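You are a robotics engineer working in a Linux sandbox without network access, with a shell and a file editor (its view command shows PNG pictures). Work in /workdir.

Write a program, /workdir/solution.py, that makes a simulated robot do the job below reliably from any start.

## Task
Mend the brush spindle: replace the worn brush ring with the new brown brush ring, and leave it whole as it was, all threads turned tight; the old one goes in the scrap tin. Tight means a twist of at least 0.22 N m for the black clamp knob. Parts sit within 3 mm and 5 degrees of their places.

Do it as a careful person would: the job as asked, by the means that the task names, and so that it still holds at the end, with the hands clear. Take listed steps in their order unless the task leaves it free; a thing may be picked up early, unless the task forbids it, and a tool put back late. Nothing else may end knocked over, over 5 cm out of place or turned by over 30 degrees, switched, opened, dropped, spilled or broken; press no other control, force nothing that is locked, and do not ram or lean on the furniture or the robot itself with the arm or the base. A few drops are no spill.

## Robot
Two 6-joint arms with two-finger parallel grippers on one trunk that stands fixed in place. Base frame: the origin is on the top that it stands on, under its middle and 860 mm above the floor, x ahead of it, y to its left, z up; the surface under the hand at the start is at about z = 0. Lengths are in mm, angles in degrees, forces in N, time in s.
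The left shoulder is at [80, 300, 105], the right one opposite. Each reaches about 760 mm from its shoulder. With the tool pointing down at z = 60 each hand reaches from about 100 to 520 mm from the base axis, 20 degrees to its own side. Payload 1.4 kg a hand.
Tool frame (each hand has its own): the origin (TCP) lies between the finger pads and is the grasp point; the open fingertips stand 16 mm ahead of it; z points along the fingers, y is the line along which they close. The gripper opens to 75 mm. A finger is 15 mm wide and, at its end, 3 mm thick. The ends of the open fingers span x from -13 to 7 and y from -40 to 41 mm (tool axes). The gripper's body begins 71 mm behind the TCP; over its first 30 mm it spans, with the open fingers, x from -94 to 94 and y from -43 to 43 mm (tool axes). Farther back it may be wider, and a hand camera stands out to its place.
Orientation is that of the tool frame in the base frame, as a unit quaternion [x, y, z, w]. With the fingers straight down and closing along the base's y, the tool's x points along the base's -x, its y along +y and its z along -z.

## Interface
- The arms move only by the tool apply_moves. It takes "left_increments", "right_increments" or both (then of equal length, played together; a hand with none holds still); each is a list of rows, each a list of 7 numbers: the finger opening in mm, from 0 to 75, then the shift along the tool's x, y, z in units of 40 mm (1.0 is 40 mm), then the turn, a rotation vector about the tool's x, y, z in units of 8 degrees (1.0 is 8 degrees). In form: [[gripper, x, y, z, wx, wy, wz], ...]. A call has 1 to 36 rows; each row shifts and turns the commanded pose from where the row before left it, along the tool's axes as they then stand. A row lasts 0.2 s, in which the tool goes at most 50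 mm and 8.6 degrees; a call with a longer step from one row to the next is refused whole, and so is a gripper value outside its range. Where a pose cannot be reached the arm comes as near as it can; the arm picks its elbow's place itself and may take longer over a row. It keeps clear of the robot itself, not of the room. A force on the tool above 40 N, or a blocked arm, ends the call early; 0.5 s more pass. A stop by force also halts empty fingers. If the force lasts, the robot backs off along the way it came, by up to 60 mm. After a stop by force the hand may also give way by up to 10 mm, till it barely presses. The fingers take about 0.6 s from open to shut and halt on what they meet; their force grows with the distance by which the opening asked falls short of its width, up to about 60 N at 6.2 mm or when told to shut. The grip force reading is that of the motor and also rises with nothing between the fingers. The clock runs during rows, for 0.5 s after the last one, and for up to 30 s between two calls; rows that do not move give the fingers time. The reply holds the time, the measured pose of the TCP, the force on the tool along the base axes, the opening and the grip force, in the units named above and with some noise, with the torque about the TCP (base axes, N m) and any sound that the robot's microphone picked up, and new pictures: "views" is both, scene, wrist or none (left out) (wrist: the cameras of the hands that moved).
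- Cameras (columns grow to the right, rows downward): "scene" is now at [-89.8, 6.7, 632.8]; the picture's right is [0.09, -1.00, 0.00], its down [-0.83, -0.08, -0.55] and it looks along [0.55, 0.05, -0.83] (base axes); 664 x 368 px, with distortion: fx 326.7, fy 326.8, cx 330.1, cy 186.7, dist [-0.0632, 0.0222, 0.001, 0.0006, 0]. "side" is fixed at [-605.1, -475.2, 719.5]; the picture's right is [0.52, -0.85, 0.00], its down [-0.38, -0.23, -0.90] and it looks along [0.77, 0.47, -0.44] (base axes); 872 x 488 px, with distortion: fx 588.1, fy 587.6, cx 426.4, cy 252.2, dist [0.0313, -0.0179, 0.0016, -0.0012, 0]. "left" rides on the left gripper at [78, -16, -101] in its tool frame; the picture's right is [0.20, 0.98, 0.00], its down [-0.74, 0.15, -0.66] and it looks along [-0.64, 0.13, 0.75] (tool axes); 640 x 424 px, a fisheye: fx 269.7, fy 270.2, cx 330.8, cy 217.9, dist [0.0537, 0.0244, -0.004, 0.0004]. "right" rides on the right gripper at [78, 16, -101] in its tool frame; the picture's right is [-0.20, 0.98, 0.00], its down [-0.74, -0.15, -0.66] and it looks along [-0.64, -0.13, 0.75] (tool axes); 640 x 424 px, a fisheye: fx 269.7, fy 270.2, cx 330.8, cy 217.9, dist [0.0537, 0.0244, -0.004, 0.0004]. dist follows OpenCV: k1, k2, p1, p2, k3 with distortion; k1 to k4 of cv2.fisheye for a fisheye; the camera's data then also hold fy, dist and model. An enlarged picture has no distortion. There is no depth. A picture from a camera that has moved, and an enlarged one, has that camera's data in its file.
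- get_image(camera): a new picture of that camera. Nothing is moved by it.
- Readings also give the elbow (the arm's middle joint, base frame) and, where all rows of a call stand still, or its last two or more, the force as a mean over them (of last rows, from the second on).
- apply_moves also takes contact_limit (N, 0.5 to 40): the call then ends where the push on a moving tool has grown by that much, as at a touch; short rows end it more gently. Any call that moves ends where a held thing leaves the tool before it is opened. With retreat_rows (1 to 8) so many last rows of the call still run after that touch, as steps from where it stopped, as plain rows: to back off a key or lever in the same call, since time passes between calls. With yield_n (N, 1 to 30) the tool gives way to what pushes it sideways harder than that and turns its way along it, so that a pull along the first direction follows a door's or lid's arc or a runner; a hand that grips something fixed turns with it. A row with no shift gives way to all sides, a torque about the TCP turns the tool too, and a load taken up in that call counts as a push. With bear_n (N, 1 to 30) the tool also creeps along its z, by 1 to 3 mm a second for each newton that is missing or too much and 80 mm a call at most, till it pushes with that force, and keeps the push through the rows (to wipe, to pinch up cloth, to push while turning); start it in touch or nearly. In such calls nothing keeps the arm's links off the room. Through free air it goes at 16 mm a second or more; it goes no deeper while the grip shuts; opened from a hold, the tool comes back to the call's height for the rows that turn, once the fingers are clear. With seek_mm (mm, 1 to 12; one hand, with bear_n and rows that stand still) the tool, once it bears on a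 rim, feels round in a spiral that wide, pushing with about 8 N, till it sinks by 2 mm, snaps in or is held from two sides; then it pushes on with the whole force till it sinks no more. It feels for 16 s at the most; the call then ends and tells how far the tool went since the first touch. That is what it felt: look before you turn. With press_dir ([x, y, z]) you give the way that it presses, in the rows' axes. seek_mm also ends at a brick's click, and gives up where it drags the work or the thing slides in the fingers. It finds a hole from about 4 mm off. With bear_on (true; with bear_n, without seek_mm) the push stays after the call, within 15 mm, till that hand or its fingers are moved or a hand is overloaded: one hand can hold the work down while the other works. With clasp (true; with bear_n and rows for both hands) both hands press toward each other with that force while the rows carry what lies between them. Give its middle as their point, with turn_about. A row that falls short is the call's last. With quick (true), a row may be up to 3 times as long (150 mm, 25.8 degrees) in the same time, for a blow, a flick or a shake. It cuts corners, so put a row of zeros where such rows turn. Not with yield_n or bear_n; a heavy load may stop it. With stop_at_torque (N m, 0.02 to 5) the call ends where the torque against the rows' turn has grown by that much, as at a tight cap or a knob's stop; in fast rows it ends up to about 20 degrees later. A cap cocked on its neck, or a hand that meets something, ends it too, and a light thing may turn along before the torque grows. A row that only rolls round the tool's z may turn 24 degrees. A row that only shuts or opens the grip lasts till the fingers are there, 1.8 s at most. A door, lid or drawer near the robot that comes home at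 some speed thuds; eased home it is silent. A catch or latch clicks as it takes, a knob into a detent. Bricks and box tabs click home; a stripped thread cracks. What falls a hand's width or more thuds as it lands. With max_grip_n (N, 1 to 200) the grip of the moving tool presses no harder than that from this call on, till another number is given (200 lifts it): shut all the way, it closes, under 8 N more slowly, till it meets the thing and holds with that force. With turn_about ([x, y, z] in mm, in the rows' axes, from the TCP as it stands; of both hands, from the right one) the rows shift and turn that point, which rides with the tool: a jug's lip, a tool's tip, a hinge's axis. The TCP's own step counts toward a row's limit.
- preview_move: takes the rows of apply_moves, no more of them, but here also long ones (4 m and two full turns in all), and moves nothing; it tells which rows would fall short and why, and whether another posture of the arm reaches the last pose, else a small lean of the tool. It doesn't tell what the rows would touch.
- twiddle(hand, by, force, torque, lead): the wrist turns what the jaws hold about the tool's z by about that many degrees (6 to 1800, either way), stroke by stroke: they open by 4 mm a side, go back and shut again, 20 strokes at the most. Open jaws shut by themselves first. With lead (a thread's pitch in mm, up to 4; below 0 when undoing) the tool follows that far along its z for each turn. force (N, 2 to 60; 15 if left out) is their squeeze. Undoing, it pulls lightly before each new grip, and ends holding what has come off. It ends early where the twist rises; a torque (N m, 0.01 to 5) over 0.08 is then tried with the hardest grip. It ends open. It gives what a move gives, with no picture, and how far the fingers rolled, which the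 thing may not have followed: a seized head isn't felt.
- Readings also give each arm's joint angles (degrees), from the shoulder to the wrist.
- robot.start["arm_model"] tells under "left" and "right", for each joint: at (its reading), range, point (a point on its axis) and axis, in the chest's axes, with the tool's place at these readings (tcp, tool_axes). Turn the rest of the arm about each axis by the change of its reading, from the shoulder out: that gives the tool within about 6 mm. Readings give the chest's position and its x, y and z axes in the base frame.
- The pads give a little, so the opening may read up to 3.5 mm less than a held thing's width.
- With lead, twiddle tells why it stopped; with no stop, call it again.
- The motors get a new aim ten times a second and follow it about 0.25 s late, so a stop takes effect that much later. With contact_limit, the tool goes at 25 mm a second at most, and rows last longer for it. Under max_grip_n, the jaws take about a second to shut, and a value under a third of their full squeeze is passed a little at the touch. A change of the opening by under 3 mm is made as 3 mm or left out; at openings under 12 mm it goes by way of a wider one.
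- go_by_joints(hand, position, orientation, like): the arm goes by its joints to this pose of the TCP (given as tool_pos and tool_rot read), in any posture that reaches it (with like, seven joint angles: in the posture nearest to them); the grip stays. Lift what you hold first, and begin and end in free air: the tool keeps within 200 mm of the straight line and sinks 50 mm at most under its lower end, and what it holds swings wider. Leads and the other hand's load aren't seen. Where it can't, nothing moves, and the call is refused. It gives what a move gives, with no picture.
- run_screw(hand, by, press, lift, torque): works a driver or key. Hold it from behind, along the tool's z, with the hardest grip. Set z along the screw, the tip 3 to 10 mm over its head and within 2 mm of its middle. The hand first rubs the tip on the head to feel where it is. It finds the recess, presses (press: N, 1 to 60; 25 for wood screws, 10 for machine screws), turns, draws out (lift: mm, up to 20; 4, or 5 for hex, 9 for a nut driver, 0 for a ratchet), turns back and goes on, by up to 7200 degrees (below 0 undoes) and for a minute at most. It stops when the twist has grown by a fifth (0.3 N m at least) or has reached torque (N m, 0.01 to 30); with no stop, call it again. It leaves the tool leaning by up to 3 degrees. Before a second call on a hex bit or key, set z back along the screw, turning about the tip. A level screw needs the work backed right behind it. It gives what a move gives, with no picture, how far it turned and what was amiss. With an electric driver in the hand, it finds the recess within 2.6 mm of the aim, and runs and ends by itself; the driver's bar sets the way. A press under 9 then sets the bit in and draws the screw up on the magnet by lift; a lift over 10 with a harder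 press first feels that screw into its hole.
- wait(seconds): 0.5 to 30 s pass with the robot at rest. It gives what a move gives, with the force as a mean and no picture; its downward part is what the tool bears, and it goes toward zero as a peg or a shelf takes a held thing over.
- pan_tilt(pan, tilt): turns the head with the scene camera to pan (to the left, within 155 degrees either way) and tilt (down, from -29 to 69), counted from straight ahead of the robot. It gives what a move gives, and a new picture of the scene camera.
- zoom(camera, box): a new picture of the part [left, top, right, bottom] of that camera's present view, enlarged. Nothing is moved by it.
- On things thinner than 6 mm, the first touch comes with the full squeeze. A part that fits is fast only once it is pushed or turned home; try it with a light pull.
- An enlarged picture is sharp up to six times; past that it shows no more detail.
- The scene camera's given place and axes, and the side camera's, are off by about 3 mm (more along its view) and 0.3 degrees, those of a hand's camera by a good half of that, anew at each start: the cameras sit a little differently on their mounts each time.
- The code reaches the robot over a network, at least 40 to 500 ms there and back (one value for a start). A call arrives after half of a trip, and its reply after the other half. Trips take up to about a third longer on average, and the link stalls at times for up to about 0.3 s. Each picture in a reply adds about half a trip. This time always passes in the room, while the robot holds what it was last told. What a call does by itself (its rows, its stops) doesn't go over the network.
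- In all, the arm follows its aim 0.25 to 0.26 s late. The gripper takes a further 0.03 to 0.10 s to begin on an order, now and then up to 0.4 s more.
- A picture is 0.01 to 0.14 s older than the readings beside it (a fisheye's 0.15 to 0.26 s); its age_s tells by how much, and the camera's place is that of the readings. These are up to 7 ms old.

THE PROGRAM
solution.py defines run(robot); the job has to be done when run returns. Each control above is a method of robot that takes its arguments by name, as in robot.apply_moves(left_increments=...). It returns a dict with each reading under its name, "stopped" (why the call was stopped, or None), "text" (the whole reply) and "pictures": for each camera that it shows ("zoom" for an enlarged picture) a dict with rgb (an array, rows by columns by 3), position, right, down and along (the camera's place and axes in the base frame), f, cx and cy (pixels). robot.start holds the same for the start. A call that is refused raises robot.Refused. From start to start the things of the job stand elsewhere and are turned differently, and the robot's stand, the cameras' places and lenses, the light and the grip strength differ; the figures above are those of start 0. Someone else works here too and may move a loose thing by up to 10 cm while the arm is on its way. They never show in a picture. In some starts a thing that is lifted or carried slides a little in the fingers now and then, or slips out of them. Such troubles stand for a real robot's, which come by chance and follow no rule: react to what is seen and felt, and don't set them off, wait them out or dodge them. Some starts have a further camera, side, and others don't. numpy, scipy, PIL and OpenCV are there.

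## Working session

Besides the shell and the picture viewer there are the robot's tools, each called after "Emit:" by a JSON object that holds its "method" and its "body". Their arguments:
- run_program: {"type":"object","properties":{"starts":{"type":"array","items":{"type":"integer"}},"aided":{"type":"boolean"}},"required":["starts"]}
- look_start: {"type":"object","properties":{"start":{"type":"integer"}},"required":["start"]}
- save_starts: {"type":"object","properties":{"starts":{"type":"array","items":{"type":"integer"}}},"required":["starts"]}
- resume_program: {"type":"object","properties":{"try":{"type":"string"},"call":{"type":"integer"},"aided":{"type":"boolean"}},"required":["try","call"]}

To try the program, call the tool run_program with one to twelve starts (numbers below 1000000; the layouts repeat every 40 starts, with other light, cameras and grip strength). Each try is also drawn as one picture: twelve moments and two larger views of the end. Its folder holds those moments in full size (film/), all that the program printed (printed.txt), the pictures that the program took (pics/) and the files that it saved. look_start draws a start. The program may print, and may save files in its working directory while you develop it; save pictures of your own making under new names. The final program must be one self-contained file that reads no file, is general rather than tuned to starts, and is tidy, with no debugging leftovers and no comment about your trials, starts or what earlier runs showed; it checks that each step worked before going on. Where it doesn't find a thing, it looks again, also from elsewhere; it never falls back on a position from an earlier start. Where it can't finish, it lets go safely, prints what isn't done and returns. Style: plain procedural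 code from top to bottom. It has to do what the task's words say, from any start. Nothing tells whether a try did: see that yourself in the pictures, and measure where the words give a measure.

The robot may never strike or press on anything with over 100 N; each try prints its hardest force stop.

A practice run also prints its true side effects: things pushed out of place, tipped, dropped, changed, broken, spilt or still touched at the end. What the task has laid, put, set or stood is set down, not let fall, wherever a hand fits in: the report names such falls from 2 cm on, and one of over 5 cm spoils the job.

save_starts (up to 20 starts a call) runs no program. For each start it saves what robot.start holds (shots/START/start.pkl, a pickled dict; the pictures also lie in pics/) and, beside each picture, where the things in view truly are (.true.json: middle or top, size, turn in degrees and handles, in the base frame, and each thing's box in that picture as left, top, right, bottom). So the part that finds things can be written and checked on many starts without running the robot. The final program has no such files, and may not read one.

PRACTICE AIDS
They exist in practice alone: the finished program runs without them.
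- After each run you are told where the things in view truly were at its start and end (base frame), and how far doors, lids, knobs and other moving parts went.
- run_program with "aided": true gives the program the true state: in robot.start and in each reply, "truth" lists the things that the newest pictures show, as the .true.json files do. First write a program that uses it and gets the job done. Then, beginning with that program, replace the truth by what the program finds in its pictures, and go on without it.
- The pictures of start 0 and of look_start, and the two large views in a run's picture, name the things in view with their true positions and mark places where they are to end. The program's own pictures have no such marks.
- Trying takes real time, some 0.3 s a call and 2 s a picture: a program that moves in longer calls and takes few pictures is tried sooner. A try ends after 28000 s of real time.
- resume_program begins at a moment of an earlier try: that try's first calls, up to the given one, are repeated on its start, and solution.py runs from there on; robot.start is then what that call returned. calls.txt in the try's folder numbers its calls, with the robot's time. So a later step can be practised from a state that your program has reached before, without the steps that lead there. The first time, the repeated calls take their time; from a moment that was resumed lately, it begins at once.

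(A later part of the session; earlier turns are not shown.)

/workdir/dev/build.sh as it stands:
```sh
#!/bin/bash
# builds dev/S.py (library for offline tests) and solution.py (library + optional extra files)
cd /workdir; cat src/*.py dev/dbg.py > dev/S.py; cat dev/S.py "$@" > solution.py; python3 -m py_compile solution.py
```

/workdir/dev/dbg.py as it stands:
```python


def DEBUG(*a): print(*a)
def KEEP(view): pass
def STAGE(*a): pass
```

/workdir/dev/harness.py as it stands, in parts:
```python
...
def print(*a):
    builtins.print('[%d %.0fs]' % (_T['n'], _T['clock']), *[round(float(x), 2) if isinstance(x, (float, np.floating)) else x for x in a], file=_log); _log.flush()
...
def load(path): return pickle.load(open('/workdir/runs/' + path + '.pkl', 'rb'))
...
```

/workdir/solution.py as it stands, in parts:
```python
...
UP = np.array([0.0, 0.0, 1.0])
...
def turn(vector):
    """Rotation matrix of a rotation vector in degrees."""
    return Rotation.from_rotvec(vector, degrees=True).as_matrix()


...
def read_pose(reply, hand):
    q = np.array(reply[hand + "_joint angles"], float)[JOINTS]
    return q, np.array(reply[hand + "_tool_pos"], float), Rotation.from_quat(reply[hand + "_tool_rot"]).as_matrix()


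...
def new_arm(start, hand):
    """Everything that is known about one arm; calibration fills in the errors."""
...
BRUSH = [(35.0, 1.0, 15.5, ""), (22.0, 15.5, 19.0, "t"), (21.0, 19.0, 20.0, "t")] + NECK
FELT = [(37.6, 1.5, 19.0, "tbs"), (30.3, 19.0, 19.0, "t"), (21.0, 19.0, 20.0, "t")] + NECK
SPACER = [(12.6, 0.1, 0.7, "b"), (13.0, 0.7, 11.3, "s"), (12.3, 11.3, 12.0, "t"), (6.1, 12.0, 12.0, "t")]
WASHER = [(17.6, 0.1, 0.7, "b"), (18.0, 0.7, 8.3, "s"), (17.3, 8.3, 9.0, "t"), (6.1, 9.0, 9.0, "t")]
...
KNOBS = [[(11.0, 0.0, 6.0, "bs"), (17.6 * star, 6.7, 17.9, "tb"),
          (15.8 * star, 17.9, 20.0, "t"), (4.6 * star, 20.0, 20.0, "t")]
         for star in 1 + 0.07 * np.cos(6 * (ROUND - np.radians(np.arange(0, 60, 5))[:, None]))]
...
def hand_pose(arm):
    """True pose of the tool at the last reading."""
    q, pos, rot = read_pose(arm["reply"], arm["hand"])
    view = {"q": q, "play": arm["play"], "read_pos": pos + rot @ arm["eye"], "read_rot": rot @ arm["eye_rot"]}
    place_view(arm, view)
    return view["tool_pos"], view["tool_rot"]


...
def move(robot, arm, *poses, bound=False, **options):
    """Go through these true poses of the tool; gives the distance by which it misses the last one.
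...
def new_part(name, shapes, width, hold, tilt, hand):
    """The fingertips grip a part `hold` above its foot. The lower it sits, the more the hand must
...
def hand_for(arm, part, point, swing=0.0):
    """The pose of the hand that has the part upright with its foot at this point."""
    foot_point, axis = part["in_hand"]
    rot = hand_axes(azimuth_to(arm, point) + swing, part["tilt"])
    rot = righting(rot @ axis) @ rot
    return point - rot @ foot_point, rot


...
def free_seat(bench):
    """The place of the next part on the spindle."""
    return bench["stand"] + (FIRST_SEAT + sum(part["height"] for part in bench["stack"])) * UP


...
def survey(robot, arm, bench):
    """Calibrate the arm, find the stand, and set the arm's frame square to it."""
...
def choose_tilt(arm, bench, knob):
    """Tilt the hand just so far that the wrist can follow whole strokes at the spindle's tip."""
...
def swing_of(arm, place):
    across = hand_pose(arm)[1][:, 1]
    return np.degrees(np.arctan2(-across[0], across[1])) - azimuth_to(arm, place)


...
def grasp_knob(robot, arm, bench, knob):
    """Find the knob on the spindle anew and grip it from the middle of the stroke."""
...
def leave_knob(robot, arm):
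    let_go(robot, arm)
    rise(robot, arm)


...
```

View /workdir/view/end020.png

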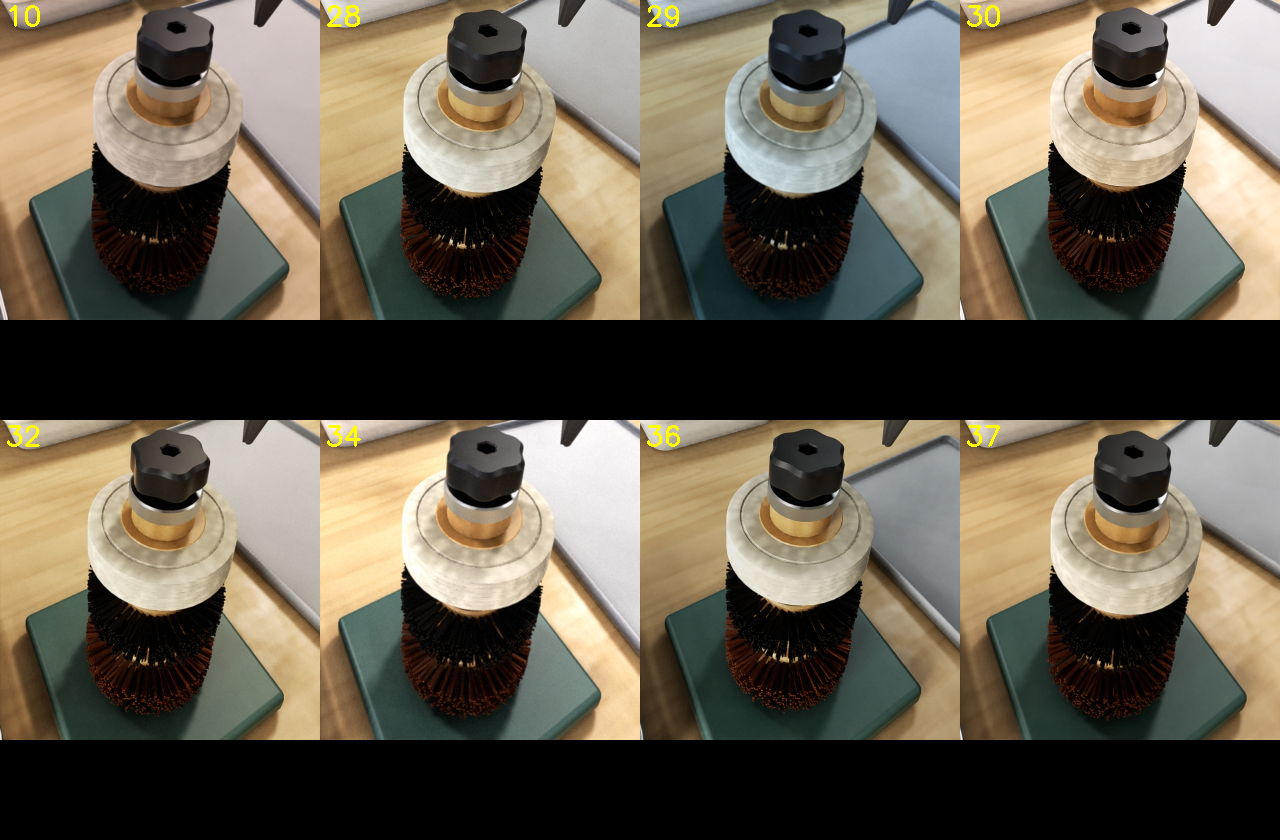

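```bash
cd /workdir; cp solution.py dev/final_020.py
```

```text
(no output)
```

Emit:
{"method": "run_program", "body": {"starts": [38,39,400,1242,5004,20011,70005,300033], "aided": false}}

```text
start 38: the program ran to its end; ended at 1449 s after 890 calls; force stops 0; side effects: none; picture: runs/021_start38/film.png
truly, at the start (base frame, mm): polisher spindle stand middle [295.0, 75.0, 80.0], turned -90.0 degrees; brown brush ring middle [328.0, -198.0, 20.0], turned -91.0 degrees; black brush ring middle [295.0, 75.0, 82.0], turned -90.0 degrees; felt buffing ring middle [295.0, 75.0, 125.0], turned -90.0 degrees; steel clamp washer middle [295.0, 75.0, 145.0], turned -90.0 degrees; black clamp knob middle [295.0, 75.0, 160.0], turned -90.0 degrees; worn brush ring middle [295.0, 75.0, 40.0], turned -90.0 degrees; scrap top [340.0, 225.0, 4.0], turned -90.0 degrees; scrap tin middle [340.0, 225.0, 14.0], turned -90.0 degrees; kitchen scale middle [320.0, 390.0, 9.0], turned -90.0 degrees; kitchen scale tare button middle [234.0, 335.0, 19.0], slid to -0.0 (shut 0.0, open 2.0); nail brush middle [520.0, 410.0, 18.0], turned 100.0 degrees; brush tray middle [324.0, -151.0, 7.0], turned -91.0 degrees; peg jaw middle [562.0, -254.0, 9.0], turned to -0.0 degrees (shut 0.0, open 17.0); sprung peg middle [571.0, -251.0, 9.0], turned 93.0 degrees; peg jaw middle [584.0, -253.0, 9.0], turned to -0.0 degrees (shut 0.0, open 17.0)
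truly, at the end (base frame, mm): polisher spindle stand middle [295.0, 75.0, 80.0], turned -90.0 degrees; brown brush ring middle [295.0, 75.0, 40.0], turned -51.0 degrees; black brush ring middle [295.0, 75.0, 82.0], turned -85.0 degrees; felt buffing ring middle [295.0, 74.0, 125.0], turned -86.0 degrees; steel clamp washer middle [294.0, 74.0, 145.0], turned -91.0 degrees; black clamp knob middle [295.0, 75.0, 160.0], turned -41.0 degrees; worn brush ring middle [343.0, 224.0, 20.0], turned -62.0 degrees; scrap top [340.0, 225.0, 4.0], turned -90.0 degrees; kitchen scale tare button middle [234.0, 335.0, 19.0], slid to -0.0 (shut 0.0, open 2.0); kitchen scale middle [320.0, 390.0, 9.0], turned -90.0 degrees; scrap tin middle [340.0, 225.0, 14.0], turned -90.0 degrees; brush tray middle [324.0, -151.0, 7.0], turned -91.0 degrees; steam press heat dial middle [232.0, -555.0, 36.0], turned to 0.0 degrees (shut 0.0, open 270.0); nail brush middle [520.0, 410.0, 18.0], turned 100.0 degrees; peg jaw middle [562.0, -254.0, 9.0], turned to -0.0 degrees (shut 0.0, open 17.0); lid middle [630.0, 290.0, 191.0], turned -100.0 degrees
truly, parts that move: kitchen scale tare button slides from 0 (shut) to 2 (open) mm: -0 at the start, -0 to -0 on the way, -0 at the end; peg jaw turns from 0 (shut) to 17 (open) degrees: -0 at the start, -0 to -0 on the way, -0 at the end; peg jaw turns from 0 (shut) to 17 (open) degrees: -0 at the start, -0 to -0 on the way, -0 at the end; peg jaw turns from 0 (shut) to 17 (open) degrees: -0 at the start, -0 to -0 on the way, -0 at the end; peg jaw turns from 0 (shut) to 17 (open) degrees: -0 at the start, -0 to -0 on the way, -0 at the end; peg jaw turns from 0 (shut) to 17 (open) degrees: -0 at the start, -0 to -0 on the way, -0 at the end;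 peg jaw turns from 0 (shut) to 17 (open) degrees: -0 at the start, -0 to -0 on the way, -0 at the end; steam press heat dial turns from 0 (shut) to 270 (open) degrees: 0 at the start, 0 to 0 on the way, 0 at the end
Done: the brown ring is on the spindle, the knob is tight and the worn ring is in the scrap tin.

start 39: the program ran to its end; ended at 1236 s after 849 calls; force stops 0; side effects: none; picture: runs/021_start39/film.png
truly, at the start (base frame, mm): polisher spindle stand middle [295.0, 75.0, 80.0], turned -90.0 degrees; brown brush ring middle [353.0, -180.0, 20.0], turned -93.0 degrees; black brush ring middle [295.0, 75.0, 82.0], turned -90.0 degrees; felt buffing ring middle [295.0, 75.0, 125.0], turned -90.0 degrees; steel clamp washer middle [295.0, 75.0, 145.0], turned -90.0 degrees; black clamp knob middle [295.0, 75.0, 160.0], turned -90.0 degrees; worn brush ring middle [295.0, 75.0, 40.0], turned -90.0 degrees; scrap top [340.0, 225.0, 4.0], turned -90.0 degrees; scrap tin middle [340.0, 225.0, 14.0], turned -90.0 degrees; kitchen scale middle [320.0, 390.0, 9.0], turned -90.0 degrees; nail brush middle [520.0, 410.0, 18.0], turned 100.0 degrees; kitchen scale tare button middle [234.0, 335.0, 19.0], slid to -0.0 (shut 0.0, open 2.0); peg jaw middle [562.0, -254.0, 9.0], turned to -0.0 degrees (shut 0.0, open 17.0); brush tray middle [350.0, -133.0, 7.0], turned -93.0 degrees; sprung peg middle [571.0, -251.0, 9.0], turned 93.0 degrees; distilled water bottle middle [630.0, 290.0, 99.0], turned -100.0 degrees
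truly, at the end (base frame, mm): polisher spindle stand middle [295.0, 75.0, 80.0], turned -90.0 degrees; brown brush ring middle [295.0, 76.0, 40.0], turned -53.0 degrees; black brush ring middle [295.0, 76.0, 82.0], turned -87.0 degrees; felt buffing ring middle [295.0, 75.0, 125.0], turned -87.0 degrees; steel clamp washer middle [295.0, 75.0, 145.0], turned -90.0 degrees; black clamp knob middle [295.0, 75.0, 160.0], turned -47.0 degrees; worn brush ring middle [346.0, 227.0, 20.0], turned -55.0 degrees; scrap top [340.0, 225.0, 4.0], turned -90.0 degrees; scrap tin middle [340.0, 225.0, 14.0], turned -90.0 degrees; kitchen scale middle [320.0, 390.0, 9.0], turned -90.0 degrees; brush tray middle [352.0, -134.0, 7.0], turned -92.0 degrees; nail brush middle [520.0, 410.0, 18.0], turned 100.0 degrees; lid middle [630.0, 290.0, 191.0], turned -100.0 degrees; steam press heat dial middle [232.0, -555.0, 36.0], turned to 0.0 degrees (shut 0.0, open 270.0); lid middle [620.0, 180.0, 201.0], turned -90.0 degrees; peg jaw middle [562.0, -254.0, 9.0], turned to -0.0 degrees (shut 0.0, open 17.0)
truly, parts that move: kitchen scale tare button slides from 0 (shut) to 2 (open) mm: -0 at the start, -0 to -0 on the way, -0 at the end; peg jaw turns from 0 (shut) to 17 (open) degrees: -0 at the start, -0 to -0 on the way, -0 at the end; peg jaw turns from 0 (shut) to 17 (open) degrees: -0 at the start, -0 to -0 on the way, -0 at the end; peg jaw turns from 0 (shut) to 17 (open) degrees: -0 at the start, -0 to -0 on the way, -0 at the end; peg jaw turns from 0 (shut) to 17 (open) degrees: -0 at the start, -0 to -0 on the way, -0 at the end; peg jaw turns from 0 (shut) to 17 (open) degrees: -0 at the start, -0 to -0 on the way, -0 at the end; peg jaw turns from 0 (shut) to 17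 (open) degrees: -0 at the start, -0 to -0 on the way, -0 at the end; peg jaw turns from 0 (shut) to 17 (open) degrees: -0 at the start, -0 to -0 on the way, -0 at the end
Done: the brown ring is on the spindle, the knob is tight and the worn ring is in the scrap tin.

start 400: the program ran to its end; ended at 1455 s after 889 calls; force stops 0; side effects: none; picture: runs/021_start400/film.png
truly, at the start (base frame, mm): polisher spindle stand middle [295.0, 75.0, 80.0], turned -90.0 degrees; brown brush ring middle [332.0, -188.0, 20.0], turned -96.0 degrees; black brush ring middle [295.0, 75.0, 82.0], turned -90.0 degrees; felt buffing ring middle [295.0, 75.0, 125.0], turned -90.0 degrees; steel clamp washer middle [295.0, 75.0, 145.0], turned -90.0 degrees; black clamp knob middle [295.0, 75.0, 160.0], turned -90.0 degrees; worn brush ring middle [295.0, 75.0, 40.0], turned -90.0 degrees; scrap top [340.0, 225.0, 4.0], turned -90.0 degrees; scrap tin middle [340.0, 225.0, 14.0], turned -90.0 degrees; kitchen scale middle [320.0, 390.0, 9.0], turned -90.0 degrees; nail brush middle [520.0, 410.0, 18.0], turned 100.0 degrees; kitchen scale tare button middle [234.0, 335.0, 19.0], slid to -0.0 (shut 0.0, open 2.0); peg jaw middle [562.0, -254.0, 9.0], turned to -0.0 degrees (shut 0.0, open 17.0); brush tray middle [332.0, -140.0, 7.0], turned -96.0 degrees; sprung peg middle [571.0, -251.0, 9.0], turned 93.0 degrees; distilled water bottle middle [630.0, 290.0, 99.0], turned -100.0 degrees
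truly, at the end (base frame, mm): polisher spindle stand middle [295.0, 76.0, 80.0], turned -91.0 degrees; brown brush ring middle [295.0, 75.0, 40.0], turned -60.0 degrees; black brush ring middle [295.0, 76.0, 82.0], turned -86.0 degrees; felt buffing ring middle [295.0, 76.0, 125.0], turned -89.0 degrees; steel clamp washer middle [295.0, 76.0, 145.0], turned -93.0 degrees; black clamp knob middle [295.0, 76.0, 160.0], turned -55.0 degrees; worn brush ring middle [342.0, 223.0, 20.0], turned -52.0 degrees; scrap top [340.0, 225.0, 4.0], turned -90.0 degrees; kitchen scale tare button middle [234.0, 335.0, 19.0], slid to -0.0 (shut 0.0, open 2.0); kitchen scale middle [320.0, 390.0, 9.0], turned -90.0 degrees; scrap tin middle [340.0, 225.0, 14.0], turned -90.0 degrees; brush tray middle [332.0, -140.0, 7.0], turned -96.0 degrees; nail brush middle [520.0, 410.0, 18.0], turned 100.0 degrees; steam press heat dial middle [232.0, -555.0, 36.0], turned to 0.0 degrees (shut 0.0, open 270.0); peg jaw middle [562.0, -254.0, 9.0], turned to -0.0 degrees (shut 0.0, open 17.0); lid middle [630.0, 290.0, 191.0], turned -100.0 degrees
truly, parts that move: kitchen scale tare button slides from 0 (shut) to 2 (open) mm: -0 at the start, -0 to -0 on the way, -0 at the end; peg jaw turns from 0 (shut) to 17 (open) degrees: -0 at the start, -0 to -0 on the way, -0 at the end; peg jaw turns from 0 (shut) to 17 (open) degrees: -0 at the start, -0 to -0 on the way, -0 at the end; peg jaw turns from 0 (shut) to 17 (open) degrees: -0 at the start, -0 to -0 on the way, -0 at the end; peg jaw turns from 0 (shut) to 17 (open) degrees: -0 at the start, -0 to -0 on the way, -0 at the end; peg jaw turns from 0 (shut) to 17 (open) degrees: -0 at the start, -0 to -0 on the way, -0 at the end;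 peg jaw turns from 0 (shut) to 17 (open) degrees: -0 at the start, -0 to -0 on the way, -0 at the end; peg jaw turns from 0 (shut) to 17 (open) degrees: -0 at the start, -0 to -0 on the way, -0 at the end
Done: the brown ring is on the spindle, the knob is tight and the worn ring is in the scrap tin.

start 1242: the program ran to its end; ended at 1359 s after 837 calls; force stops 0; side effects: none; picture: runs/021_start1242/film.png
truly, at the start (base frame, mm): polisher spindle stand middle [295.0, 75.0, 80.0], turned -90.0 degrees; brown brush ring middle [351.0, -204.0, 20.0], turned -92.0 degrees; red spacer middle [295.0, 75.0, 61.0], turned -90.0 degrees; black brush ring middle [295.0, 75.0, 82.0], turned -90.0 degrees; felt buffing ring middle [295.0, 75.0, 125.0], turned -90.0 degrees; steel clamp washer middle [295.0, 75.0, 145.0], turned -90.0 degrees; black clamp knob middle [295.0, 75.0, 160.0], turned -90.0 degrees; worn brush ring middle [295.0, 75.0, 40.0], turned -90.0 degrees; scrap top [340.0, 225.0, 4.0], turned -90.0 degrees; scrap tin middle [340.0, 225.0, 14.0], turned -90.0 degrees; kitchen scale middle [320.0, 390.0, 9.0], turned -90.0 degrees; brush tray middle [348.0, -157.0, 7.0], turned -92.0 degrees; nail brush middle [520.0, 410.0, 18.0], turned 100.0 degrees; kitchen scale tare button middle [234.0, 335.0, 19.0], slid to -0.0 (shut 0.0, open 2.0); peg jaw middle [562.0, -254.0, 9.0], turned to -0.0 degrees (shut 0.0, open 17.0); sprung peg middle [571.0, -251.0, 9.0], turned 93.0 degrees
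truly, at the end (base frame, mm): polisher spindle stand middle [294.0, 75.0, 80.0], turned -90.0 degrees; brown brush ring middle [295.0, 75.0, 40.0], turned -52.0 degrees; red spacer middle [295.0, 75.0, 61.0], turned -103.0 degrees; black brush ring middle [295.0, 75.0, 82.0], turned -86.0 degrees; felt buffing ring middle [295.0, 75.0, 125.0], turned -98.0 degrees; steel clamp washer middle [295.0, 75.0, 145.0], turned -88.0 degrees; black clamp knob middle [294.0, 75.0, 160.0], turned -48.0 degrees; worn brush ring middle [346.0, 223.0, 20.0], turned -55.0 degrees; scrap top [340.0, 225.0, 4.0], turned -90.0 degrees; kitchen scale tare button middle [234.0, 335.0, 19.0], slid to -0.0 (shut 0.0, open 2.0); kitchen scale middle [320.0, 390.0, 9.0], turned -90.0 degrees; scrap tin middle [340.0, 225.0, 14.0], turned -90.0 degrees; brush tray middle [348.0, -155.0, 7.0], turned -93.0 degrees; nail brush middle [520.0, 410.0, 18.0], turned 100.0 degrees; lid middle [630.0, 290.0, 191.0], turned -100.0 degrees; steam press heat dial middle [232.0, -555.0, 36.0], turned to 0.0 degrees (shut 0.0, open 270.0)
truly, parts that move: kitchen scale tare button slides from 0 (shut) to 2 (open) mm: -0 at the start, -0 to -0 on the way, -0 at the end; peg jaw turns from 0 (shut) to 17 (open) degrees: -0 at the start, -0 to -0 on the way, -0 at the end; peg jaw turns from 0 (shut) to 17 (open) degrees: -0 at the start, -0 to -0 on the way, -0 at the end; peg jaw turns from 0 (shut) to 17 (open) degrees: -0 at the start, -0 to -0 on the way, -0 at the end; peg jaw turns from 0 (shut) to 17 (open) degrees: -0 at the start, -0 to -0 on the way, -0 at the end; steam press heat dial turns from 0 (shut) to 270 (open) degrees: 0 at the start, 0 to 0 on the way, 0 at the end; peg jaw turns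 from 0 (shut) to 17 (open) degrees: -0 at the start, -0 to -0 on the way, -0 at the end
Done: the brown ring is on the spindle, the knob is tight and the worn ring is in the scrap tin.

start 5004: the program ran to its end; ended at 1362 s after 870 calls; force stops 0; side effects: none; picture: runs/021_start5004/film.png
truly, at the start (base frame, mm): polisher spindle stand middle [295.0, 75.0, 80.0], turned -90.0 degrees; brown brush ring middle [289.0, -178.0, 20.0], turned -91.0 degrees; red spacer middle [295.0, 75.0, 61.0], turned -90.0 degrees; black brush ring middle [295.0, 75.0, 82.0], turned -90.0 degrees; red spacer middle [295.0, 75.0, 104.0], turned -90.0 degrees; felt buffing ring middle [295.0, 75.0, 125.0], turned -90.0 degrees; steel clamp washer middle [295.0, 75.0, 145.0], turned -90.0 degrees; black clamp knob middle [295.0, 75.0, 160.0], turned -90.0 degrees; worn brush ring middle [295.0, 75.0, 40.0], turned -90.0 degrees; scrap top [340.0, 225.0, 4.0], turned -90.0 degrees; scrap tin middle [340.0, 225.0, 14.0], turned -90.0 degrees; kitchen scale middle [320.0, 390.0, 9.0], turned -90.0 degrees; kitchen scale tare button middle [234.0, 335.0, 19.0], slid to -0.0 (shut 0.0, open 2.0); nail brush middle [520.0, 410.0, 18.0], turned 100.0 degrees; peg jaw middle [562.0, -254.0, 9.0], turned to -0.0 degrees (shut 0.0, open 17.0); sprung peg middle [571.0, -251.0, 9.0], turned 93.0 degrees
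truly, at the end (base frame, mm): polisher spindle stand middle [295.0, 75.0, 80.0], turned -90.0 degrees; brown brush ring middle [295.0, 75.0, 40.0], turned -52.0 degrees; red spacer middle [295.0, 75.0, 61.0], turned -56.0 degrees; black brush ring middle [295.0, 75.0, 82.0], turned -86.0 degrees; red spacer middle [294.0, 75.0, 104.0], turned -91.0 degrees; felt buffing ring middle [294.0, 75.0, 125.0], turned -88.0 degrees; steel clamp washer middle [294.0, 75.0, 145.0], turned -89.0 degrees; black clamp knob middle [295.0, 75.0, 160.0], turned -44.0 degrees; worn brush ring middle [343.0, 223.0, 20.0], turned -60.0 degrees; scrap top [340.0, 225.0, 4.0], turned -90.0 degrees; kitchen scale middle [320.0, 390.0, 9.0], turned -90.0 degrees; scrap tin middle [340.0, 225.0, 14.0], turned -90.0 degrees; brush tray middle [284.0, -130.0, 7.0], turned -91.0 degrees; nail brush middle [520.0, 410.0, 18.0], turned 100.0 degrees; peg jaw middle [562.0, -254.0, 9.0], turned to -0.0 degrees (shut 0.0, open 17.0); steam press heat dial middle [232.0, -555.0, 36.0], turned to 0.0 degrees (shut 0.0, open 270.0)
truly, parts that move: kitchen scale tare button slides from 0 (shut) to 2 (open) mm: -0 at the start, -0 to -0 on the way, -0 at the end; peg jaw turns from 0 (shut) to 17 (open) degrees: -0 at the start, -0 to -0 on the way, -0 at the end; peg jaw turns from 0 (shut) to 17 (open) degrees: -0 at the start, -0 to -0 on the way, -0 at the end; peg jaw turns from 0 (shut) to 17 (open) degrees: -0 at the start, -0 to -0 on the way, -0 at the end; peg jaw turns from 0 (shut) to 17 (open) degrees: -0 at the start, -0 to -0 on the way, -0 at the end; peg jaw turns from 0 (shut) to 17 (open) degrees: -0 at the start, -0 to -0 on the way, -0 at the end; steam press heat dial turns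 from 0 (shut) to 270 (open) degrees: 0 at the start, 0 to 0 on the way, 0 at the end; peg jaw turns from 0 (shut) to 17 (open) degrees: -0 at the start, -0 to -0 on the way, -0 at the end
Done: the brown ring is on the spindle, the knob is tight and the worn ring is in the scrap tin.

start 20011: the program ran to its end; ended at 1397 s after 849 calls; force stops 0; side effects: none; picture: runs/021_start20011/film.png
truly, at the start (base frame, mm): polisher spindle stand middle [295.0, 75.0, 80.0], turned -90.0 degrees; brown brush ring middle [285.0, -182.0, 20.0], turned -87.0 degrees; black brush ring middle [295.0, 75.0, 82.0], turned -90.0 degrees; felt buffing ring middle [295.0, 75.0, 125.0], turned -90.0 degrees; steel clamp washer middle [295.0, 75.0, 145.0], turned -90.0 degrees; black clamp knob middle [295.0, 75.0, 160.0], turned -90.0 degrees; worn brush ring middle [295.0, 75.0, 40.0], turned -90.0 degrees; scrap top [340.0, 225.0, 4.0], turned -90.0 degrees; scrap tin middle [340.0, 225.0, 14.0], turned -90.0 degrees; kitchen scale middle [320.0, 390.0, 9.0], turned -90.0 degrees; nail brush middle [520.0, 410.0, 18.0], turned 100.0 degrees; kitchen scale tare button middle [234.0, 335.0, 19.0], slid to -0.0 (shut 0.0, open 2.0); peg jaw middle [562.0, -254.0, 9.0], turned to -0.0 degrees (shut 0.0, open 17.0); sprung peg middle [571.0, -251.0, 9.0], turned 93.0 degrees; peg jaw middle [584.0, -253.0, 9.0], turned to -0.0 degrees (shut 0.0, open 17.0); distilled water bottle middle [630.0, 290.0, 99.0], turned -100.0 degrees
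truly, at the end (base frame, mm): polisher spindle stand middle [295.0, 77.0, 80.0], turned -92.0 degrees; brown brush ring middle [295.0, 77.0, 40.0], turned -56.0 degrees; black brush ring middle [295.0, 77.0, 82.0], turned -90.0 degrees; felt buffing ring middle [295.0, 76.0, 125.0], turned -90.0 degrees; steel clamp washer middle [295.0, 76.0, 145.0], turned -89.0 degrees; black clamp knob middle [295.0, 77.0, 160.0], turned -49.0 degrees; worn brush ring middle [343.0, 224.0, 20.0], turned -55.0 degrees; scrap top [340.0, 225.0, 4.0], turned -90.0 degrees; scrap tin middle [340.0, 225.0, 14.0], turned -90.0 degrees; kitchen scale middle [320.0, 390.0, 9.0], turned -90.0 degrees; brush tray middle [278.0, -135.0, 7.0], turned -87.0 degrees; nail brush middle [520.0, 410.0, 18.0], turned 100.0 degrees; lid middle [630.0, 290.0, 191.0], turned -100.0 degrees; steam press heat dial middle [232.0, -555.0, 36.0], turned to 0.0 degrees (shut 0.0, open 270.0); lid middle [620.0, 180.0, 201.0], turned -90.0 degrees; distilled water bottle middle [630.0, 290.0, 99.0], turned -100.0 degrees
truly, parts that move: kitchen scale tare button slides from 0 (shut) to 2 (open) mm: -0 at the start, -0 to -0 on the way, -0 at the end; peg jaw turns from 0 (shut) to 17 (open) degrees: -0 at the start, -0 to -0 on the way, -0 at the end; peg jaw turns from 0 (shut) to 17 (open) degrees: -0 at the start, -0 to -0 on the way, -0 at the end; peg jaw turns from 0 (shut) to 17 (open) degrees: -0 at the start, -0 to -0 on the way, -0 at the end; peg jaw turns from 0 (shut) to 17 (open) degrees: -0 at the start, -0 to -0 on the way, -0 at the end; peg jaw turns from 0 (shut) to 17 (open) degrees: -0 at the start, -0 to -0 on the way, -0 at the end; steam press heat dial turns from 0 (shut)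 to 270 (open) degrees: 0 at the start, 0 to 0 on the way, 0 at the end; peg jaw turns from 0 (shut) to 17 (open) degrees: -0 at the start, -0 to -0 on the way, -0 at the end
Done: the brown ring is on the spindle, the knob is tight and the worn ring is in the scrap tin.

start 70005: the program ran to its end; ended at 1372 s after 842 calls; force stops 0; side effects: none; picture: runs/021_start70005/film.png
truly, at the start (base frame, mm): polisher spindle stand middle [295.0, 125.0, 80.0], turned -90.0 degrees; brown brush ring middle [284.0, -153.0, 20.0], turned -98.0 degrees; red spacer middle [295.0, 125.0, 61.0], turned -90.0 degrees; black brush ring middle [295.0, 125.0, 82.0], turned -90.0 degrees; red spacer middle [295.0, 125.0, 104.0], turned -90.0 degrees; felt buffing ring middle [295.0, 125.0, 125.0], turned -90.0 degrees; steel clamp washer middle [295.0, 125.0, 145.0], turned -90.0 degrees; black clamp knob middle [295.0, 125.0, 160.0], turned -90.0 degrees; worn brush ring middle [295.0, 125.0, 40.0], turned -90.0 degrees; scrap top [340.0, 275.0, 4.0], turned -90.0 degrees; scrap tin middle [340.0, 275.0, 14.0], turned -90.0 degrees; kitchen scale middle [320.0, 440.0, 9.0], turned -90.0 degrees; brush tray middle [286.0, -106.0, 7.0], turned -98.0 degrees; peg jaw middle [562.0, -204.0, 9.0], turned to -0.0 degrees (shut 0.0, open 17.0); kitchen scale tare button middle [234.0, 385.0, 19.0], slid to -0.0 (shut 0.0, open 2.0); sprung peg middle [571.0, -201.0, 9.0], turned 93.0 degrees
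truly, at the end (base frame, mm): polisher spindle stand middle [296.0, 125.0, 80.0], turned -90.0 degrees; brown brush ring middle [296.0, 125.0, 40.0], turned -71.0 degrees; red spacer middle [296.0, 125.0, 61.0], turned -84.0 degrees; black brush ring middle [296.0, 125.0, 82.0], turned -79.0 degrees; red spacer middle [296.0, 125.0, 104.0], turned -83.0 degrees; felt buffing ring middle [296.0, 125.0, 125.0], turned -77.0 degrees; steel clamp washer middle [296.0, 125.0, 145.0], turned -79.0 degrees; black clamp knob middle [296.0, 125.0, 160.0], turned -33.0 degrees; worn brush ring middle [341.0, 274.0, 20.0], turned -59.0 degrees; scrap top [340.0, 275.0, 4.0], turned -90.0 degrees; scrap tin middle [340.0, 275.0, 14.0], turned -90.0 degrees; kitchen scale middle [320.0, 440.0, 9.0], turned -90.0 degrees; steam press heat dial middle [232.0, -505.0, 36.0], turned to 0.0 degrees (shut 0.0, open 270.0); brush tray middle [286.0, -106.0, 7.0], turned -98.0 degrees; lid middle [620.0, 230.0, 201.0], turned -90.0 degrees; lid middle [630.0, 340.0, 191.0], turned -100.0 degrees
truly, parts that move: peg jaw turns from 0 (shut) to 17 (open) degrees: -0 at the start, -0 to -0 on the way, -0 at the end; kitchen scale tare button slides from 0 (shut) to 2 (open) mm: -0 at the start, -0 to -0 on the way, -0 at the end; peg jaw turns from 0 (shut) to 17 (open) degrees: -0 at the start, -0 to -0 on the way, -0 at the end; peg jaw turns from 0 (shut) to 17 (open) degrees: -0 at the start, -0 to -0 on the way, -0 at the end; peg jaw turns from 0 (shut) to 17 (open) degrees: -0 at the start, -0 to -0 on the way, -0 at the end; peg jaw turns from 0 (shut) to 17 (open) degrees: -0 at the start, -0 to -0 on the way, -0 at the end; steam press heat dial turns from 0 (shut) to 270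 (open) degrees: 0 at the start, 0 to 0 on the way, 0 at the end; peg jaw turns from 0 (shut) to 17 (open) degrees: -0 at the start, -0 to -0 on the way, -0 at the end
Done: the brown ring is on the spindle, the knob is tight and the worn ring is in the scrap tin.

start 300033: the program ran to its end; ended at 1325 s after 870 calls; force stops 0; side effects: none; picture: runs/021_start300033/film.png
truly, at the start (base frame, mm): polisher spindle stand middle [245.0, 125.0, 80.0], turned -90.0 degrees; brown brush ring middle [281.0, -162.0, 20.0], turned -96.0 degrees; black brush ring middle [245.0, 125.0, 82.0], turned -90.0 degrees; felt buffing ring middle [245.0, 125.0, 125.0], turned -90.0 degrees; steel clamp washer middle [245.0, 125.0, 145.0], turned -90.0 degrees; black clamp knob middle [245.0, 125.0, 160.0], turned -90.0 degrees; worn brush ring middle [245.0, 125.0, 40.0], turned -90.0 degrees; scrap top [290.0, 275.0, 4.0], turned -90.0 degrees; scrap tin middle [290.0, 275.0, 14.0], turned -90.0 degrees; peg jaw middle [512.0, -204.0, 9.0], turned to -0.0 degrees (shut 0.0, open 17.0); sprung peg middle [521.0, -201.0, 9.0], turned 93.0 degrees; laundry liquid bottle middle [570.0, 230.0, 104.0], turned -90.0 degrees; peg jaw middle [534.0, -203.0, 9.0], turned to -0.0 degrees (shut 0.0, open 17.0); distilled water bottle middle [580.0, 340.0, 99.0], turned -100.0 degrees; brush tray middle [281.0, -114.0, 7.0], turned -96.0 degrees; sprung peg middle [543.0, -201.0, 9.0], turned 87.0 degrees
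truly, at the end (base frame, mm): polisher spindle stand middle [244.0, 127.0, 80.0], turned -93.0 degrees; brown brush ring middle [245.0, 127.0, 40.0], turned -64.0 degrees; black brush ring middle [244.0, 128.0, 82.0], turned -92.0 degrees; felt buffing ring middle [245.0, 127.0, 125.0], turned -89.0 degrees; steel clamp washer middle [244.0, 127.0, 145.0], turned -85.0 degrees; black clamp knob middle [244.0, 127.0, 160.0], turned -47.0 degrees; worn brush ring middle [298.0, 273.0, 20.0], turned -46.0 degrees; scrap top [290.0, 275.0, 4.0], turned -90.0 degrees; scrap tin middle [290.0, 275.0, 14.0], turned -90.0 degrees; kitchen scale tare button middle [184.0, 385.0, 19.0], slid to -0.0 (shut 0.0, open 2.0); kitchen scale middle [270.0, 440.0, 9.0], turned -90.0 degrees; lid middle [570.0, 230.0, 201.0], turned -90.0 degrees; lid middle [580.0, 340.0, 191.0], turned -100.0 degrees; brush tray middle [281.0, -114.0, 7.0], turned -96.0 degrees; steam press heat dial middle [182.0, -505.0, 36.0], turned to 0.0 degrees (shut 0.0, open 270.0); nail brush middle [470.0, 460.0, 18.0], turned 100.0 degrees
truly, parts that move: peg jaw turns from 0 (shut) to 17 (open) degrees: -0 at the start, -0 to -0 on the way, -0 at the end; peg jaw turns from 0 (shut) to 17 (open) degrees: -0 at the start, -0 to -0 on the way, -0 at the end; peg jaw turns from 0 (shut) to 17 (open) degrees: -0 at the start, -0 to -0 on the way, -0 at the end; peg jaw turns from 0 (shut) to 17 (open) degrees: -0 at the start, -0 to -0 on the way, -0 at the end; kitchen scale tare button slides from 0 (shut) to 2 (open) mm: -0 at the start, -0 to -0 on the way, -0 at the end; peg jaw turns from 0 (shut) to 17 (open) degrees: -0 at the start, -0 to -0 on the way, -0 at the end; steam press heat dial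 turns from 0 (shut) to 270 (open) degrees: 0 at the start, 0 to 0 on the way, 0 at the end; peg jaw turns from 0 (shut) to 17 (open) degrees: -0 at the start, -0 to -0 on the way, -0 at the end
Done: the brown ring is on the spindle, the knob is tight and the worn ring is in the scrap tin.
```

```bash
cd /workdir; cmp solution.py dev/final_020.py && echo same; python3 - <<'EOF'
import cv2, glob, numpy as np
tiles=[]
S=(38,39,400,1242,5004,20011,70005,300033)
for s in S:
    z=sorted(glob.glob(f'runs/021_start{s}/pics/*_zoom.png'), key=lambda f:int(f.split('/')[-1].split('_')[0]))
    im=cv2.imread(z[-2]); im=cv2.rotate(im,cv2.ROTATE_180)
    k=min(320/im.shape[1],330/im.shape[0]); im=cv2.resize(im,None,fx=k,fy=k)
    t=np.zeros((330,320,3),np.uint8); t[:im.shape[0],:im.shape[1]]=im
    cv2.putText(t,str(s),(5,25),0,0.9,(0,255,255),2); tiles.append(t)
cv2.imwrite('view/end021.png',np.vstack([np.hstack(tiles[:4]),np.hstack(tiles[4:])]))
import collections
for d in sorted(glob.glob('runs/02[01]_*')):
    L=[l.split() for l in open(d+'/calls.txt') if l[0].isdigit()]
    print(d, dict(collections.Counter(l[3] for l in L)), [l for l in L if len(l)>4][:2])
EOF
cat dev/odd.sh; for d in runs/017_*; do echo $d $(grep -c " zoom" $d/calls.txt) $(grep -c get_image $d/calls.txt) lost $(grep -c LOST $d/log.txt) hover $(grep -c hover $d/log.txt) grasp $(grep -c "  grasp" $d/log.txt); done
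```

```text
same
runs/020_start10 {'apply_moves': 597, 'get_image': 112, 'zoom': 97, 'preview_move': 49} []
runs/020_start28 {'apply_moves': 580, 'get_image': 111, 'zoom': 95, 'preview_move': 48} []
runs/020_start29 {'apply_moves': 584, 'get_image': 111, 'zoom': 95, 'preview_move': 45} []
runs/020_start30 {'apply_moves': 604, 'get_image': 115, 'zoom': 102, 'preview_move': 52} []
runs/020_start32 {'apply_moves': 634, 'get_image': 118, 'zoom': 102, 'preview_move': 53} []
runs/020_start34 {'apply_moves': 653, 'get_image': 117, 'zoom': 106, 'preview_move': 48} []
runs/020_start36 {'apply_moves': 590, 'get_image': 111, 'zoom': 95, 'preview_move': 54} []
runs/020_start37 {'apply_moves': 596, 'get_image': 112, 'zoom': 97, 'preview_move': 50} []
runs/021_start1242 {'apply_moves': 582, 'get_image': 111, 'zoom': 95, 'preview_move': 49} []
runs/021_start20011 {'apply_moves': 587, 'get_image': 112, 'zoom': 97, 'preview_move': 53} []
runs/021_start300033 {'apply_moves': 610, 'get_image': 112, 'zoom': 97, 'preview_move': 51} []
runs/021_start38 {'apply_moves': 619, 'get_image': 116, 'zoom': 104, 'preview_move': 51} []
runs/021_start39 {'apply_moves': 586, 'get_image': 113, 'zoom': 98, 'preview_move': 52} []
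runs/021_start400 {'apply_moves': 611, 'get_image': 118, 'zoom': 104, 'preview_move': 56} []
runs/021_start5004 {'apply_moves': 593, 'get_image': 119, 'zoom': 104, 'preview_move': 54} []
runs/021_start70005 {'apply_moves': 586, 'get_image': 111, 'zoom': 95, 'preview_move': 50} []
#!/bin/bash
for d in /workdir/runs/$1_start*; do echo "${d##*/}: grasps $(grep -c ' grasp ' $d/log.txt) (knob $(grep -c 'grasp clamp' $d/log.txt)) setdowns $(grep -c 'set down' $d/log.txt) hovers $(grep -c ' hover ' $d/log.txt) searches $(( $(grep -c likely $d/log.txt) / 3 )) lost $(grep -c LOST $d/log.txt) stops $(grep STOPPED $d/log.txt | grep -vc 'torque grew') low-support $(grep inspect $d/log.txt | awk '$NF<0.36{printf "%s%s ", $1, $NF}')"; done
runs/017_start1 99 113 lost 0 hover 9 grasp 22
runs/017_start24 106 117 lost 0 hover 8 grasp 24
runs/017_start25 97 112 lost 0 hover 8 grasp 22
runs/017_start26 100 114 lost 0 hover 7 grasp 23
runs/017_start27 99 113 lost 0 hover 9 grasp 22
runs/017_start31 95 111 lost 0 hover 7 grasp 22
runs/017_start33 95 111 lost 0 hover 7 grasp 22
runs/017_start35 99 116 lost 1 hover 7 grasp 23
```

View /workdir/view/end021.png

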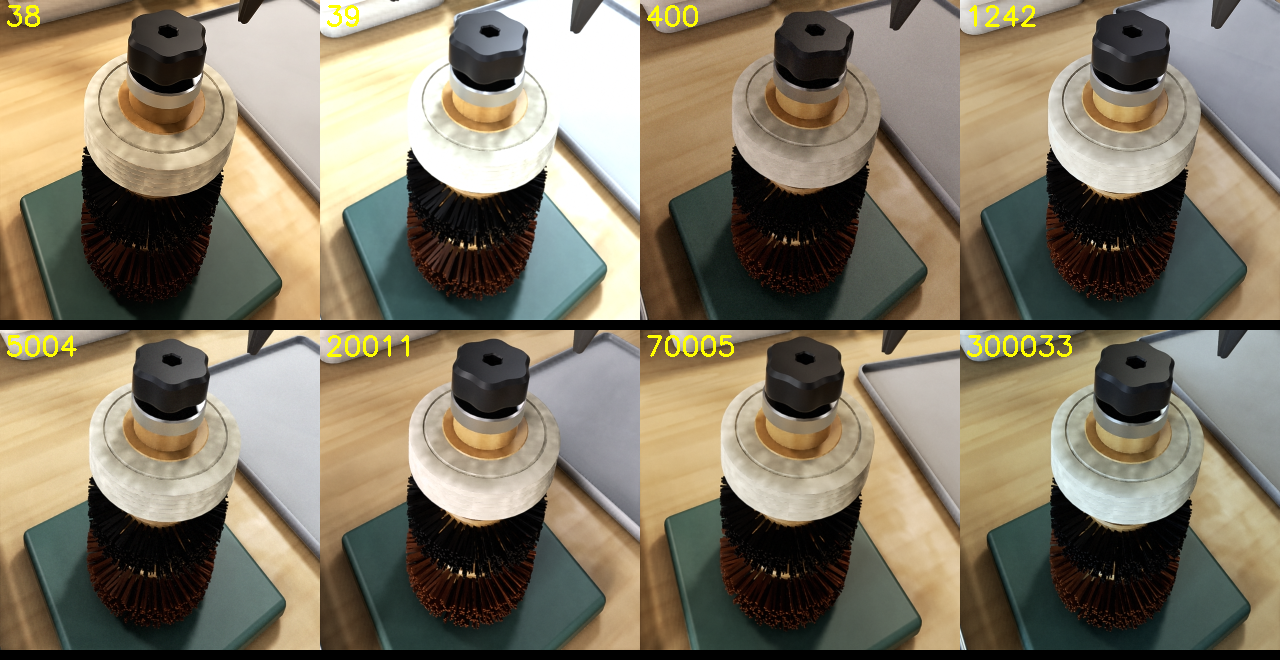

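```bash
cd /workdir; cat > dev/t_extra.py <<'EOF'
import glob, json, numpy as np, sys
def seq(d):
    out=[]
    for f in sorted(glob.glob(d+'/pics/*.json'), key=lambda f:(int(f.split('/')[-1].split('_')[0]), f)):
        n,k=f.split('/')[-1][:-5].split('_')[:2]
        if int(n)==0 or f.endswith('true.json'): continue
        j=json.load(open(f)); out.append((int(n),k,np.array(j['position']),np.array(j['along'])))
    return out
def group(s):
    g=[]
    for n,k,p,a in s:
        if k=='zoom' and g: g[-1][4]+=1
        else: g.append([n,k,p,a,0])
    return g
def align(a,b):
    cost=lambda x,y: (x[1]!=y[1])*9+abs(x[4]-y[4])*0.6+min(abs(x[2][2]-y[2][2])/15,3)+abs(x[3][2]-y[3][2])*8
    D=np.zeros((len(a)+1,len(b)+1)); D[:,0]=np.arange(len(a)+1)*2; D[0]=np.arange(len(b)+1)*2
    for i in range(len(a)):
        for j in range(len(b)): D[i+1,j+1]=min(D[i,j]+cost(a[i],b[j]),D[i,j+1]+2,D[i+1,j]+2)
    i,j,ex=len(a),len(b),[]
    while i and j:
        if np.isclose(D[i,j],D[i-1,j]+2): i-=1; ex.append((a[i],j))
        elif np.isclose(D[i,j],D[i,j-1]+2): j-=1
        else: i-=1;j-=1
    return ex[::-1]
base=group(seq('runs/020_start29'))
for d in sorted(glob.glob('runs/02[01]_*')):
    print(d[5:], ' '.join('%d%s(z%d,+%d)@%d'%(e[0],e[1][0],e[2][2],e[4],j) for e,j in align(group(seq(d)),base)))
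EOF
python3 dev/t_extra.py
cat > dev/e7.py <<'EOF'
def experiment(robot):
    first = pickle.load(open('/workdir/shots/32/start.pkl', 'rb'))
    arm = new_arm(first, 'left'); arm['reply'] = robot.start; arm['aim'] = read_pose(robot.start, 'left')[1:]
    arm['grip'] = 56.0
    worn = new_part("brown ring", [BRUSH], 32, 22, 50, "left")
    between = [new_part("lower spacer", [SPACER], 26, 3, 44, "right"), new_part("black ring", [BRUSH], 32, 22, 33, "right"),
               new_part("upper spacer", [SPACER], 26, 3, 30, "right"), new_part("felt ring", [FELT], 32, 22, 30, "right"),
               new_part("washer", [WASHER], 36, 2, 25, "left")]
    knob = new_part("clamp knob", KNOBS, 36, 4, 12, "left")
    bench = {"stand": None, "tin": np.array([340, 225, 0.]), "stack": [worn, *between, knob], "loose": [], "kept": {}}
    survey(robot, arm, bench)
    knob["place"] = free_seat(bench) - knob["height"] * UP
    choose_tilt(arm, bench, knob)
    def state(tag):
        r = robot.get_image(camera='left'); T = {t['name']: t for t in r['truth']}
        k = [t for n, t in T.items() if 'clamp knob' in n]; s = [t for n, t in T.items() if 'stand' in n]
        print('M', tag, 'swing %.1f' % swing_of(arm, knob['place']), 'Mz', arm['reply']['left_moment'][2], 'knob', k and k[0].get('yaw'), 'stand', s and s[0].get('yaw'), arm['reply']['stopped'])
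        return k
    grasp_knob(robot, arm, bench, knob)
    print(state('start'))
    def step(to):
        move(robot, arm, 0, hand_for(arm, knob, knob['place'], to), bound=True, still=0); state('to %.1f' % to)
    for to in np.arange(-1.5, -30, -1.5):
        step(to)
        if abs(arm['reply']['left_moment'][2]) > 0.55: break
    leave_knob(robot, arm)
    print('free swing, for the friction in the reading')
    pos, rot = hand_pose(arm)
    for to in np.arange(-3, -19, -3):
        move(robot, arm, (pos, turn(to * UP) @ rot), bound=True, still=0); print('M free', to, arm['reply']['left_moment'][2])
EOF
dev/build.sh dev/harness.py dev/e7.py
```

```text
020_start10 519r(z218,+2)@76
020_start28 
020_start29 
020_start30 552r(z80,+1)@78 556r(z290,+2)@78 561r(z281,+2)@78 713r(z267,+2)@92
020_start32 777l(z282,+1)@99 780l(z285,+2)@99 795l(z279,+1)@99 798l(z287,+0)@99 819l(z138,+1)@100 827l(z142,+1)@100 837l(z285,+1)@100
020_start34 792l(z276,+2)@101 808l(z276,+2)@101 824l(z275,+2)@102 838l(z275,+2)@102 854l(z273,+2)@102 872l(z279,+1)@102
020_start36 
020_start37 610r(z257,+2)@84
021_start1242 
021_start20011 621r(z262,+2)@85
021_start300033 586r(z216,+2)@81
021_start38 643r(z112,+1)@86 647r(z288,+2)@86 652r(z278,+2)@86 814l(z271,+2)@101 829l(z270,+2)@101
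021_start39 799l(z270,+1)@104 821l(z283,+1)@104
021_start400 768l(z285,+3)@99 773l(z279,+2)@99 779l(z119,+1)@99 787l(z284,+0)@99 808l(z111,+1)@100 814l(z141,+1)@100 824l(z284,+1)@100
021_start5004 344r(z290,+0)@55 349r(z289,+1)@55 355r(z207,+1)@55 364r(z288,+2)@55 368r(z290,+0)@55 657r(z119,+1)@86 661r(z289,+2)@86 666r(z284,+2)@86
021_start70005 
```

Emit:
{"method": "resume_program", "body": {"try": "020_start32", "call": 907, "aided": true}}

```text
start 32: the program ran to its end; ended at 1330 s after 67 calls; force stops 0; side effects: none; picture: runs/022_start32/film.png
truly, at the start (base frame, mm): polisher spindle stand middle [295.0, 75.0, 80.0], turned -90.0 degrees; brown brush ring middle [362.0, -181.0, 20.0], turned -86.0 degrees; red spacer middle [295.0, 75.0, 61.0], turned -90.0 degrees; black brush ring middle [295.0, 75.0, 82.0], turned -90.0 degrees; red spacer middle [295.0, 75.0, 104.0], turned -90.0 degrees; felt buffing ring middle [295.0, 75.0, 125.0], turned -90.0 degrees; steel clamp washer middle [295.0, 75.0, 145.0], turned -90.0 degrees; black clamp knob middle [295.0, 75.0, 160.0], turned -90.0 degrees; worn brush ring middle [295.0, 75.0, 40.0], turned -90.0 degrees; scrap top [340.0, 225.0, 4.0], turned -90.0 degrees; scrap tin middle [340.0, 225.0, 14.0], turned -90.0 degrees; kitchen scale middle [320.0, 390.0, 9.0], turned -90.0 degrees; nail brush middle [520.0, 410.0, 18.0], turned 100.0 degrees; kitchen scale tare button middle [234.0, 335.0, 19.0], slid to -0.0 (shut 0.0, open 2.0); peg jaw middle [562.0, -254.0, 9.0], turned to -0.0 degrees (shut 0.0, open 17.0); brush tray middle [354.0, -135.0, 7.0], turned -86.0 degrees
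truly, at the end (base frame, mm): polisher spindle stand middle [294.0, 76.0, 80.0], turned -91.0 degrees; brown brush ring middle [295.0, 76.0, 40.0], turned -50.0 degrees; red spacer middle [294.0, 76.0, 61.0], turned -92.0 degrees; black brush ring middle [294.0, 76.0, 82.0], turned -90.0 degrees; red spacer middle [294.0, 76.0, 104.0], turned -94.0 degrees; felt buffing ring middle [294.0, 76.0, 125.0], turned -92.0 degrees; steel clamp washer middle [294.0, 77.0, 145.0], turned -113.0 degrees; black clamp knob middle [294.0, 76.0, 160.0], turned -87.0 degrees; worn brush ring middle [338.0, 225.0, 20.0], turned -57.0 degrees; scrap top [340.0, 225.0, 4.0], turned -90.0 degrees; scrap tin middle [340.0, 225.0, 14.0], turned -90.0 degrees; brush tray middle [354.0, -135.0, 7.0], turned -86.0 degrees; kitchen scale tare button middle [234.0, 335.0, 19.0], slid to -0.0 (shut 0.0, open 2.0); steam press heat dial middle [232.0, -555.0, 36.0], turned to 0.0 degrees (shut 0.0, open 270.0); peg jaw middle [562.0, -254.0, 9.0], turned to -0.0 degrees (shut 0.0, open 17.0); laundry tablet middle [568.0, 22.0, 10.0], turned 92.0 degrees
truly, parts that move: kitchen scale tare button slides from 0 (shut) to 2 (open) mm: -0 at the start, -0 to -0 on the way, -0 at the end; peg jaw turns from 0 (shut) to 17 (open) degrees: -0 at the start, -0 to -0 on the way, -0 at the end; peg jaw turns from 0 (shut) to 17 (open) degrees: -0 at the start, -0 to -0 on the way, -0 at the end; peg jaw turns from 0 (shut) to 17 (open) degrees: -0 at the start, -0 to -0 on the way, -0 at the end; peg jaw turns from 0 (shut) to 17 (open) degrees: -0 at the start, -0 to -0 on the way, -0 at the end; peg jaw turns from 0 (shut) to 17 (open) degrees: -0 at the start, -0 to -0 on the way, -0 at the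 end; steam press heat dial turns from 0 (shut) to 270 (open) degrees: 0 at the start, 0 to 0 on the way, 0 at the end
```

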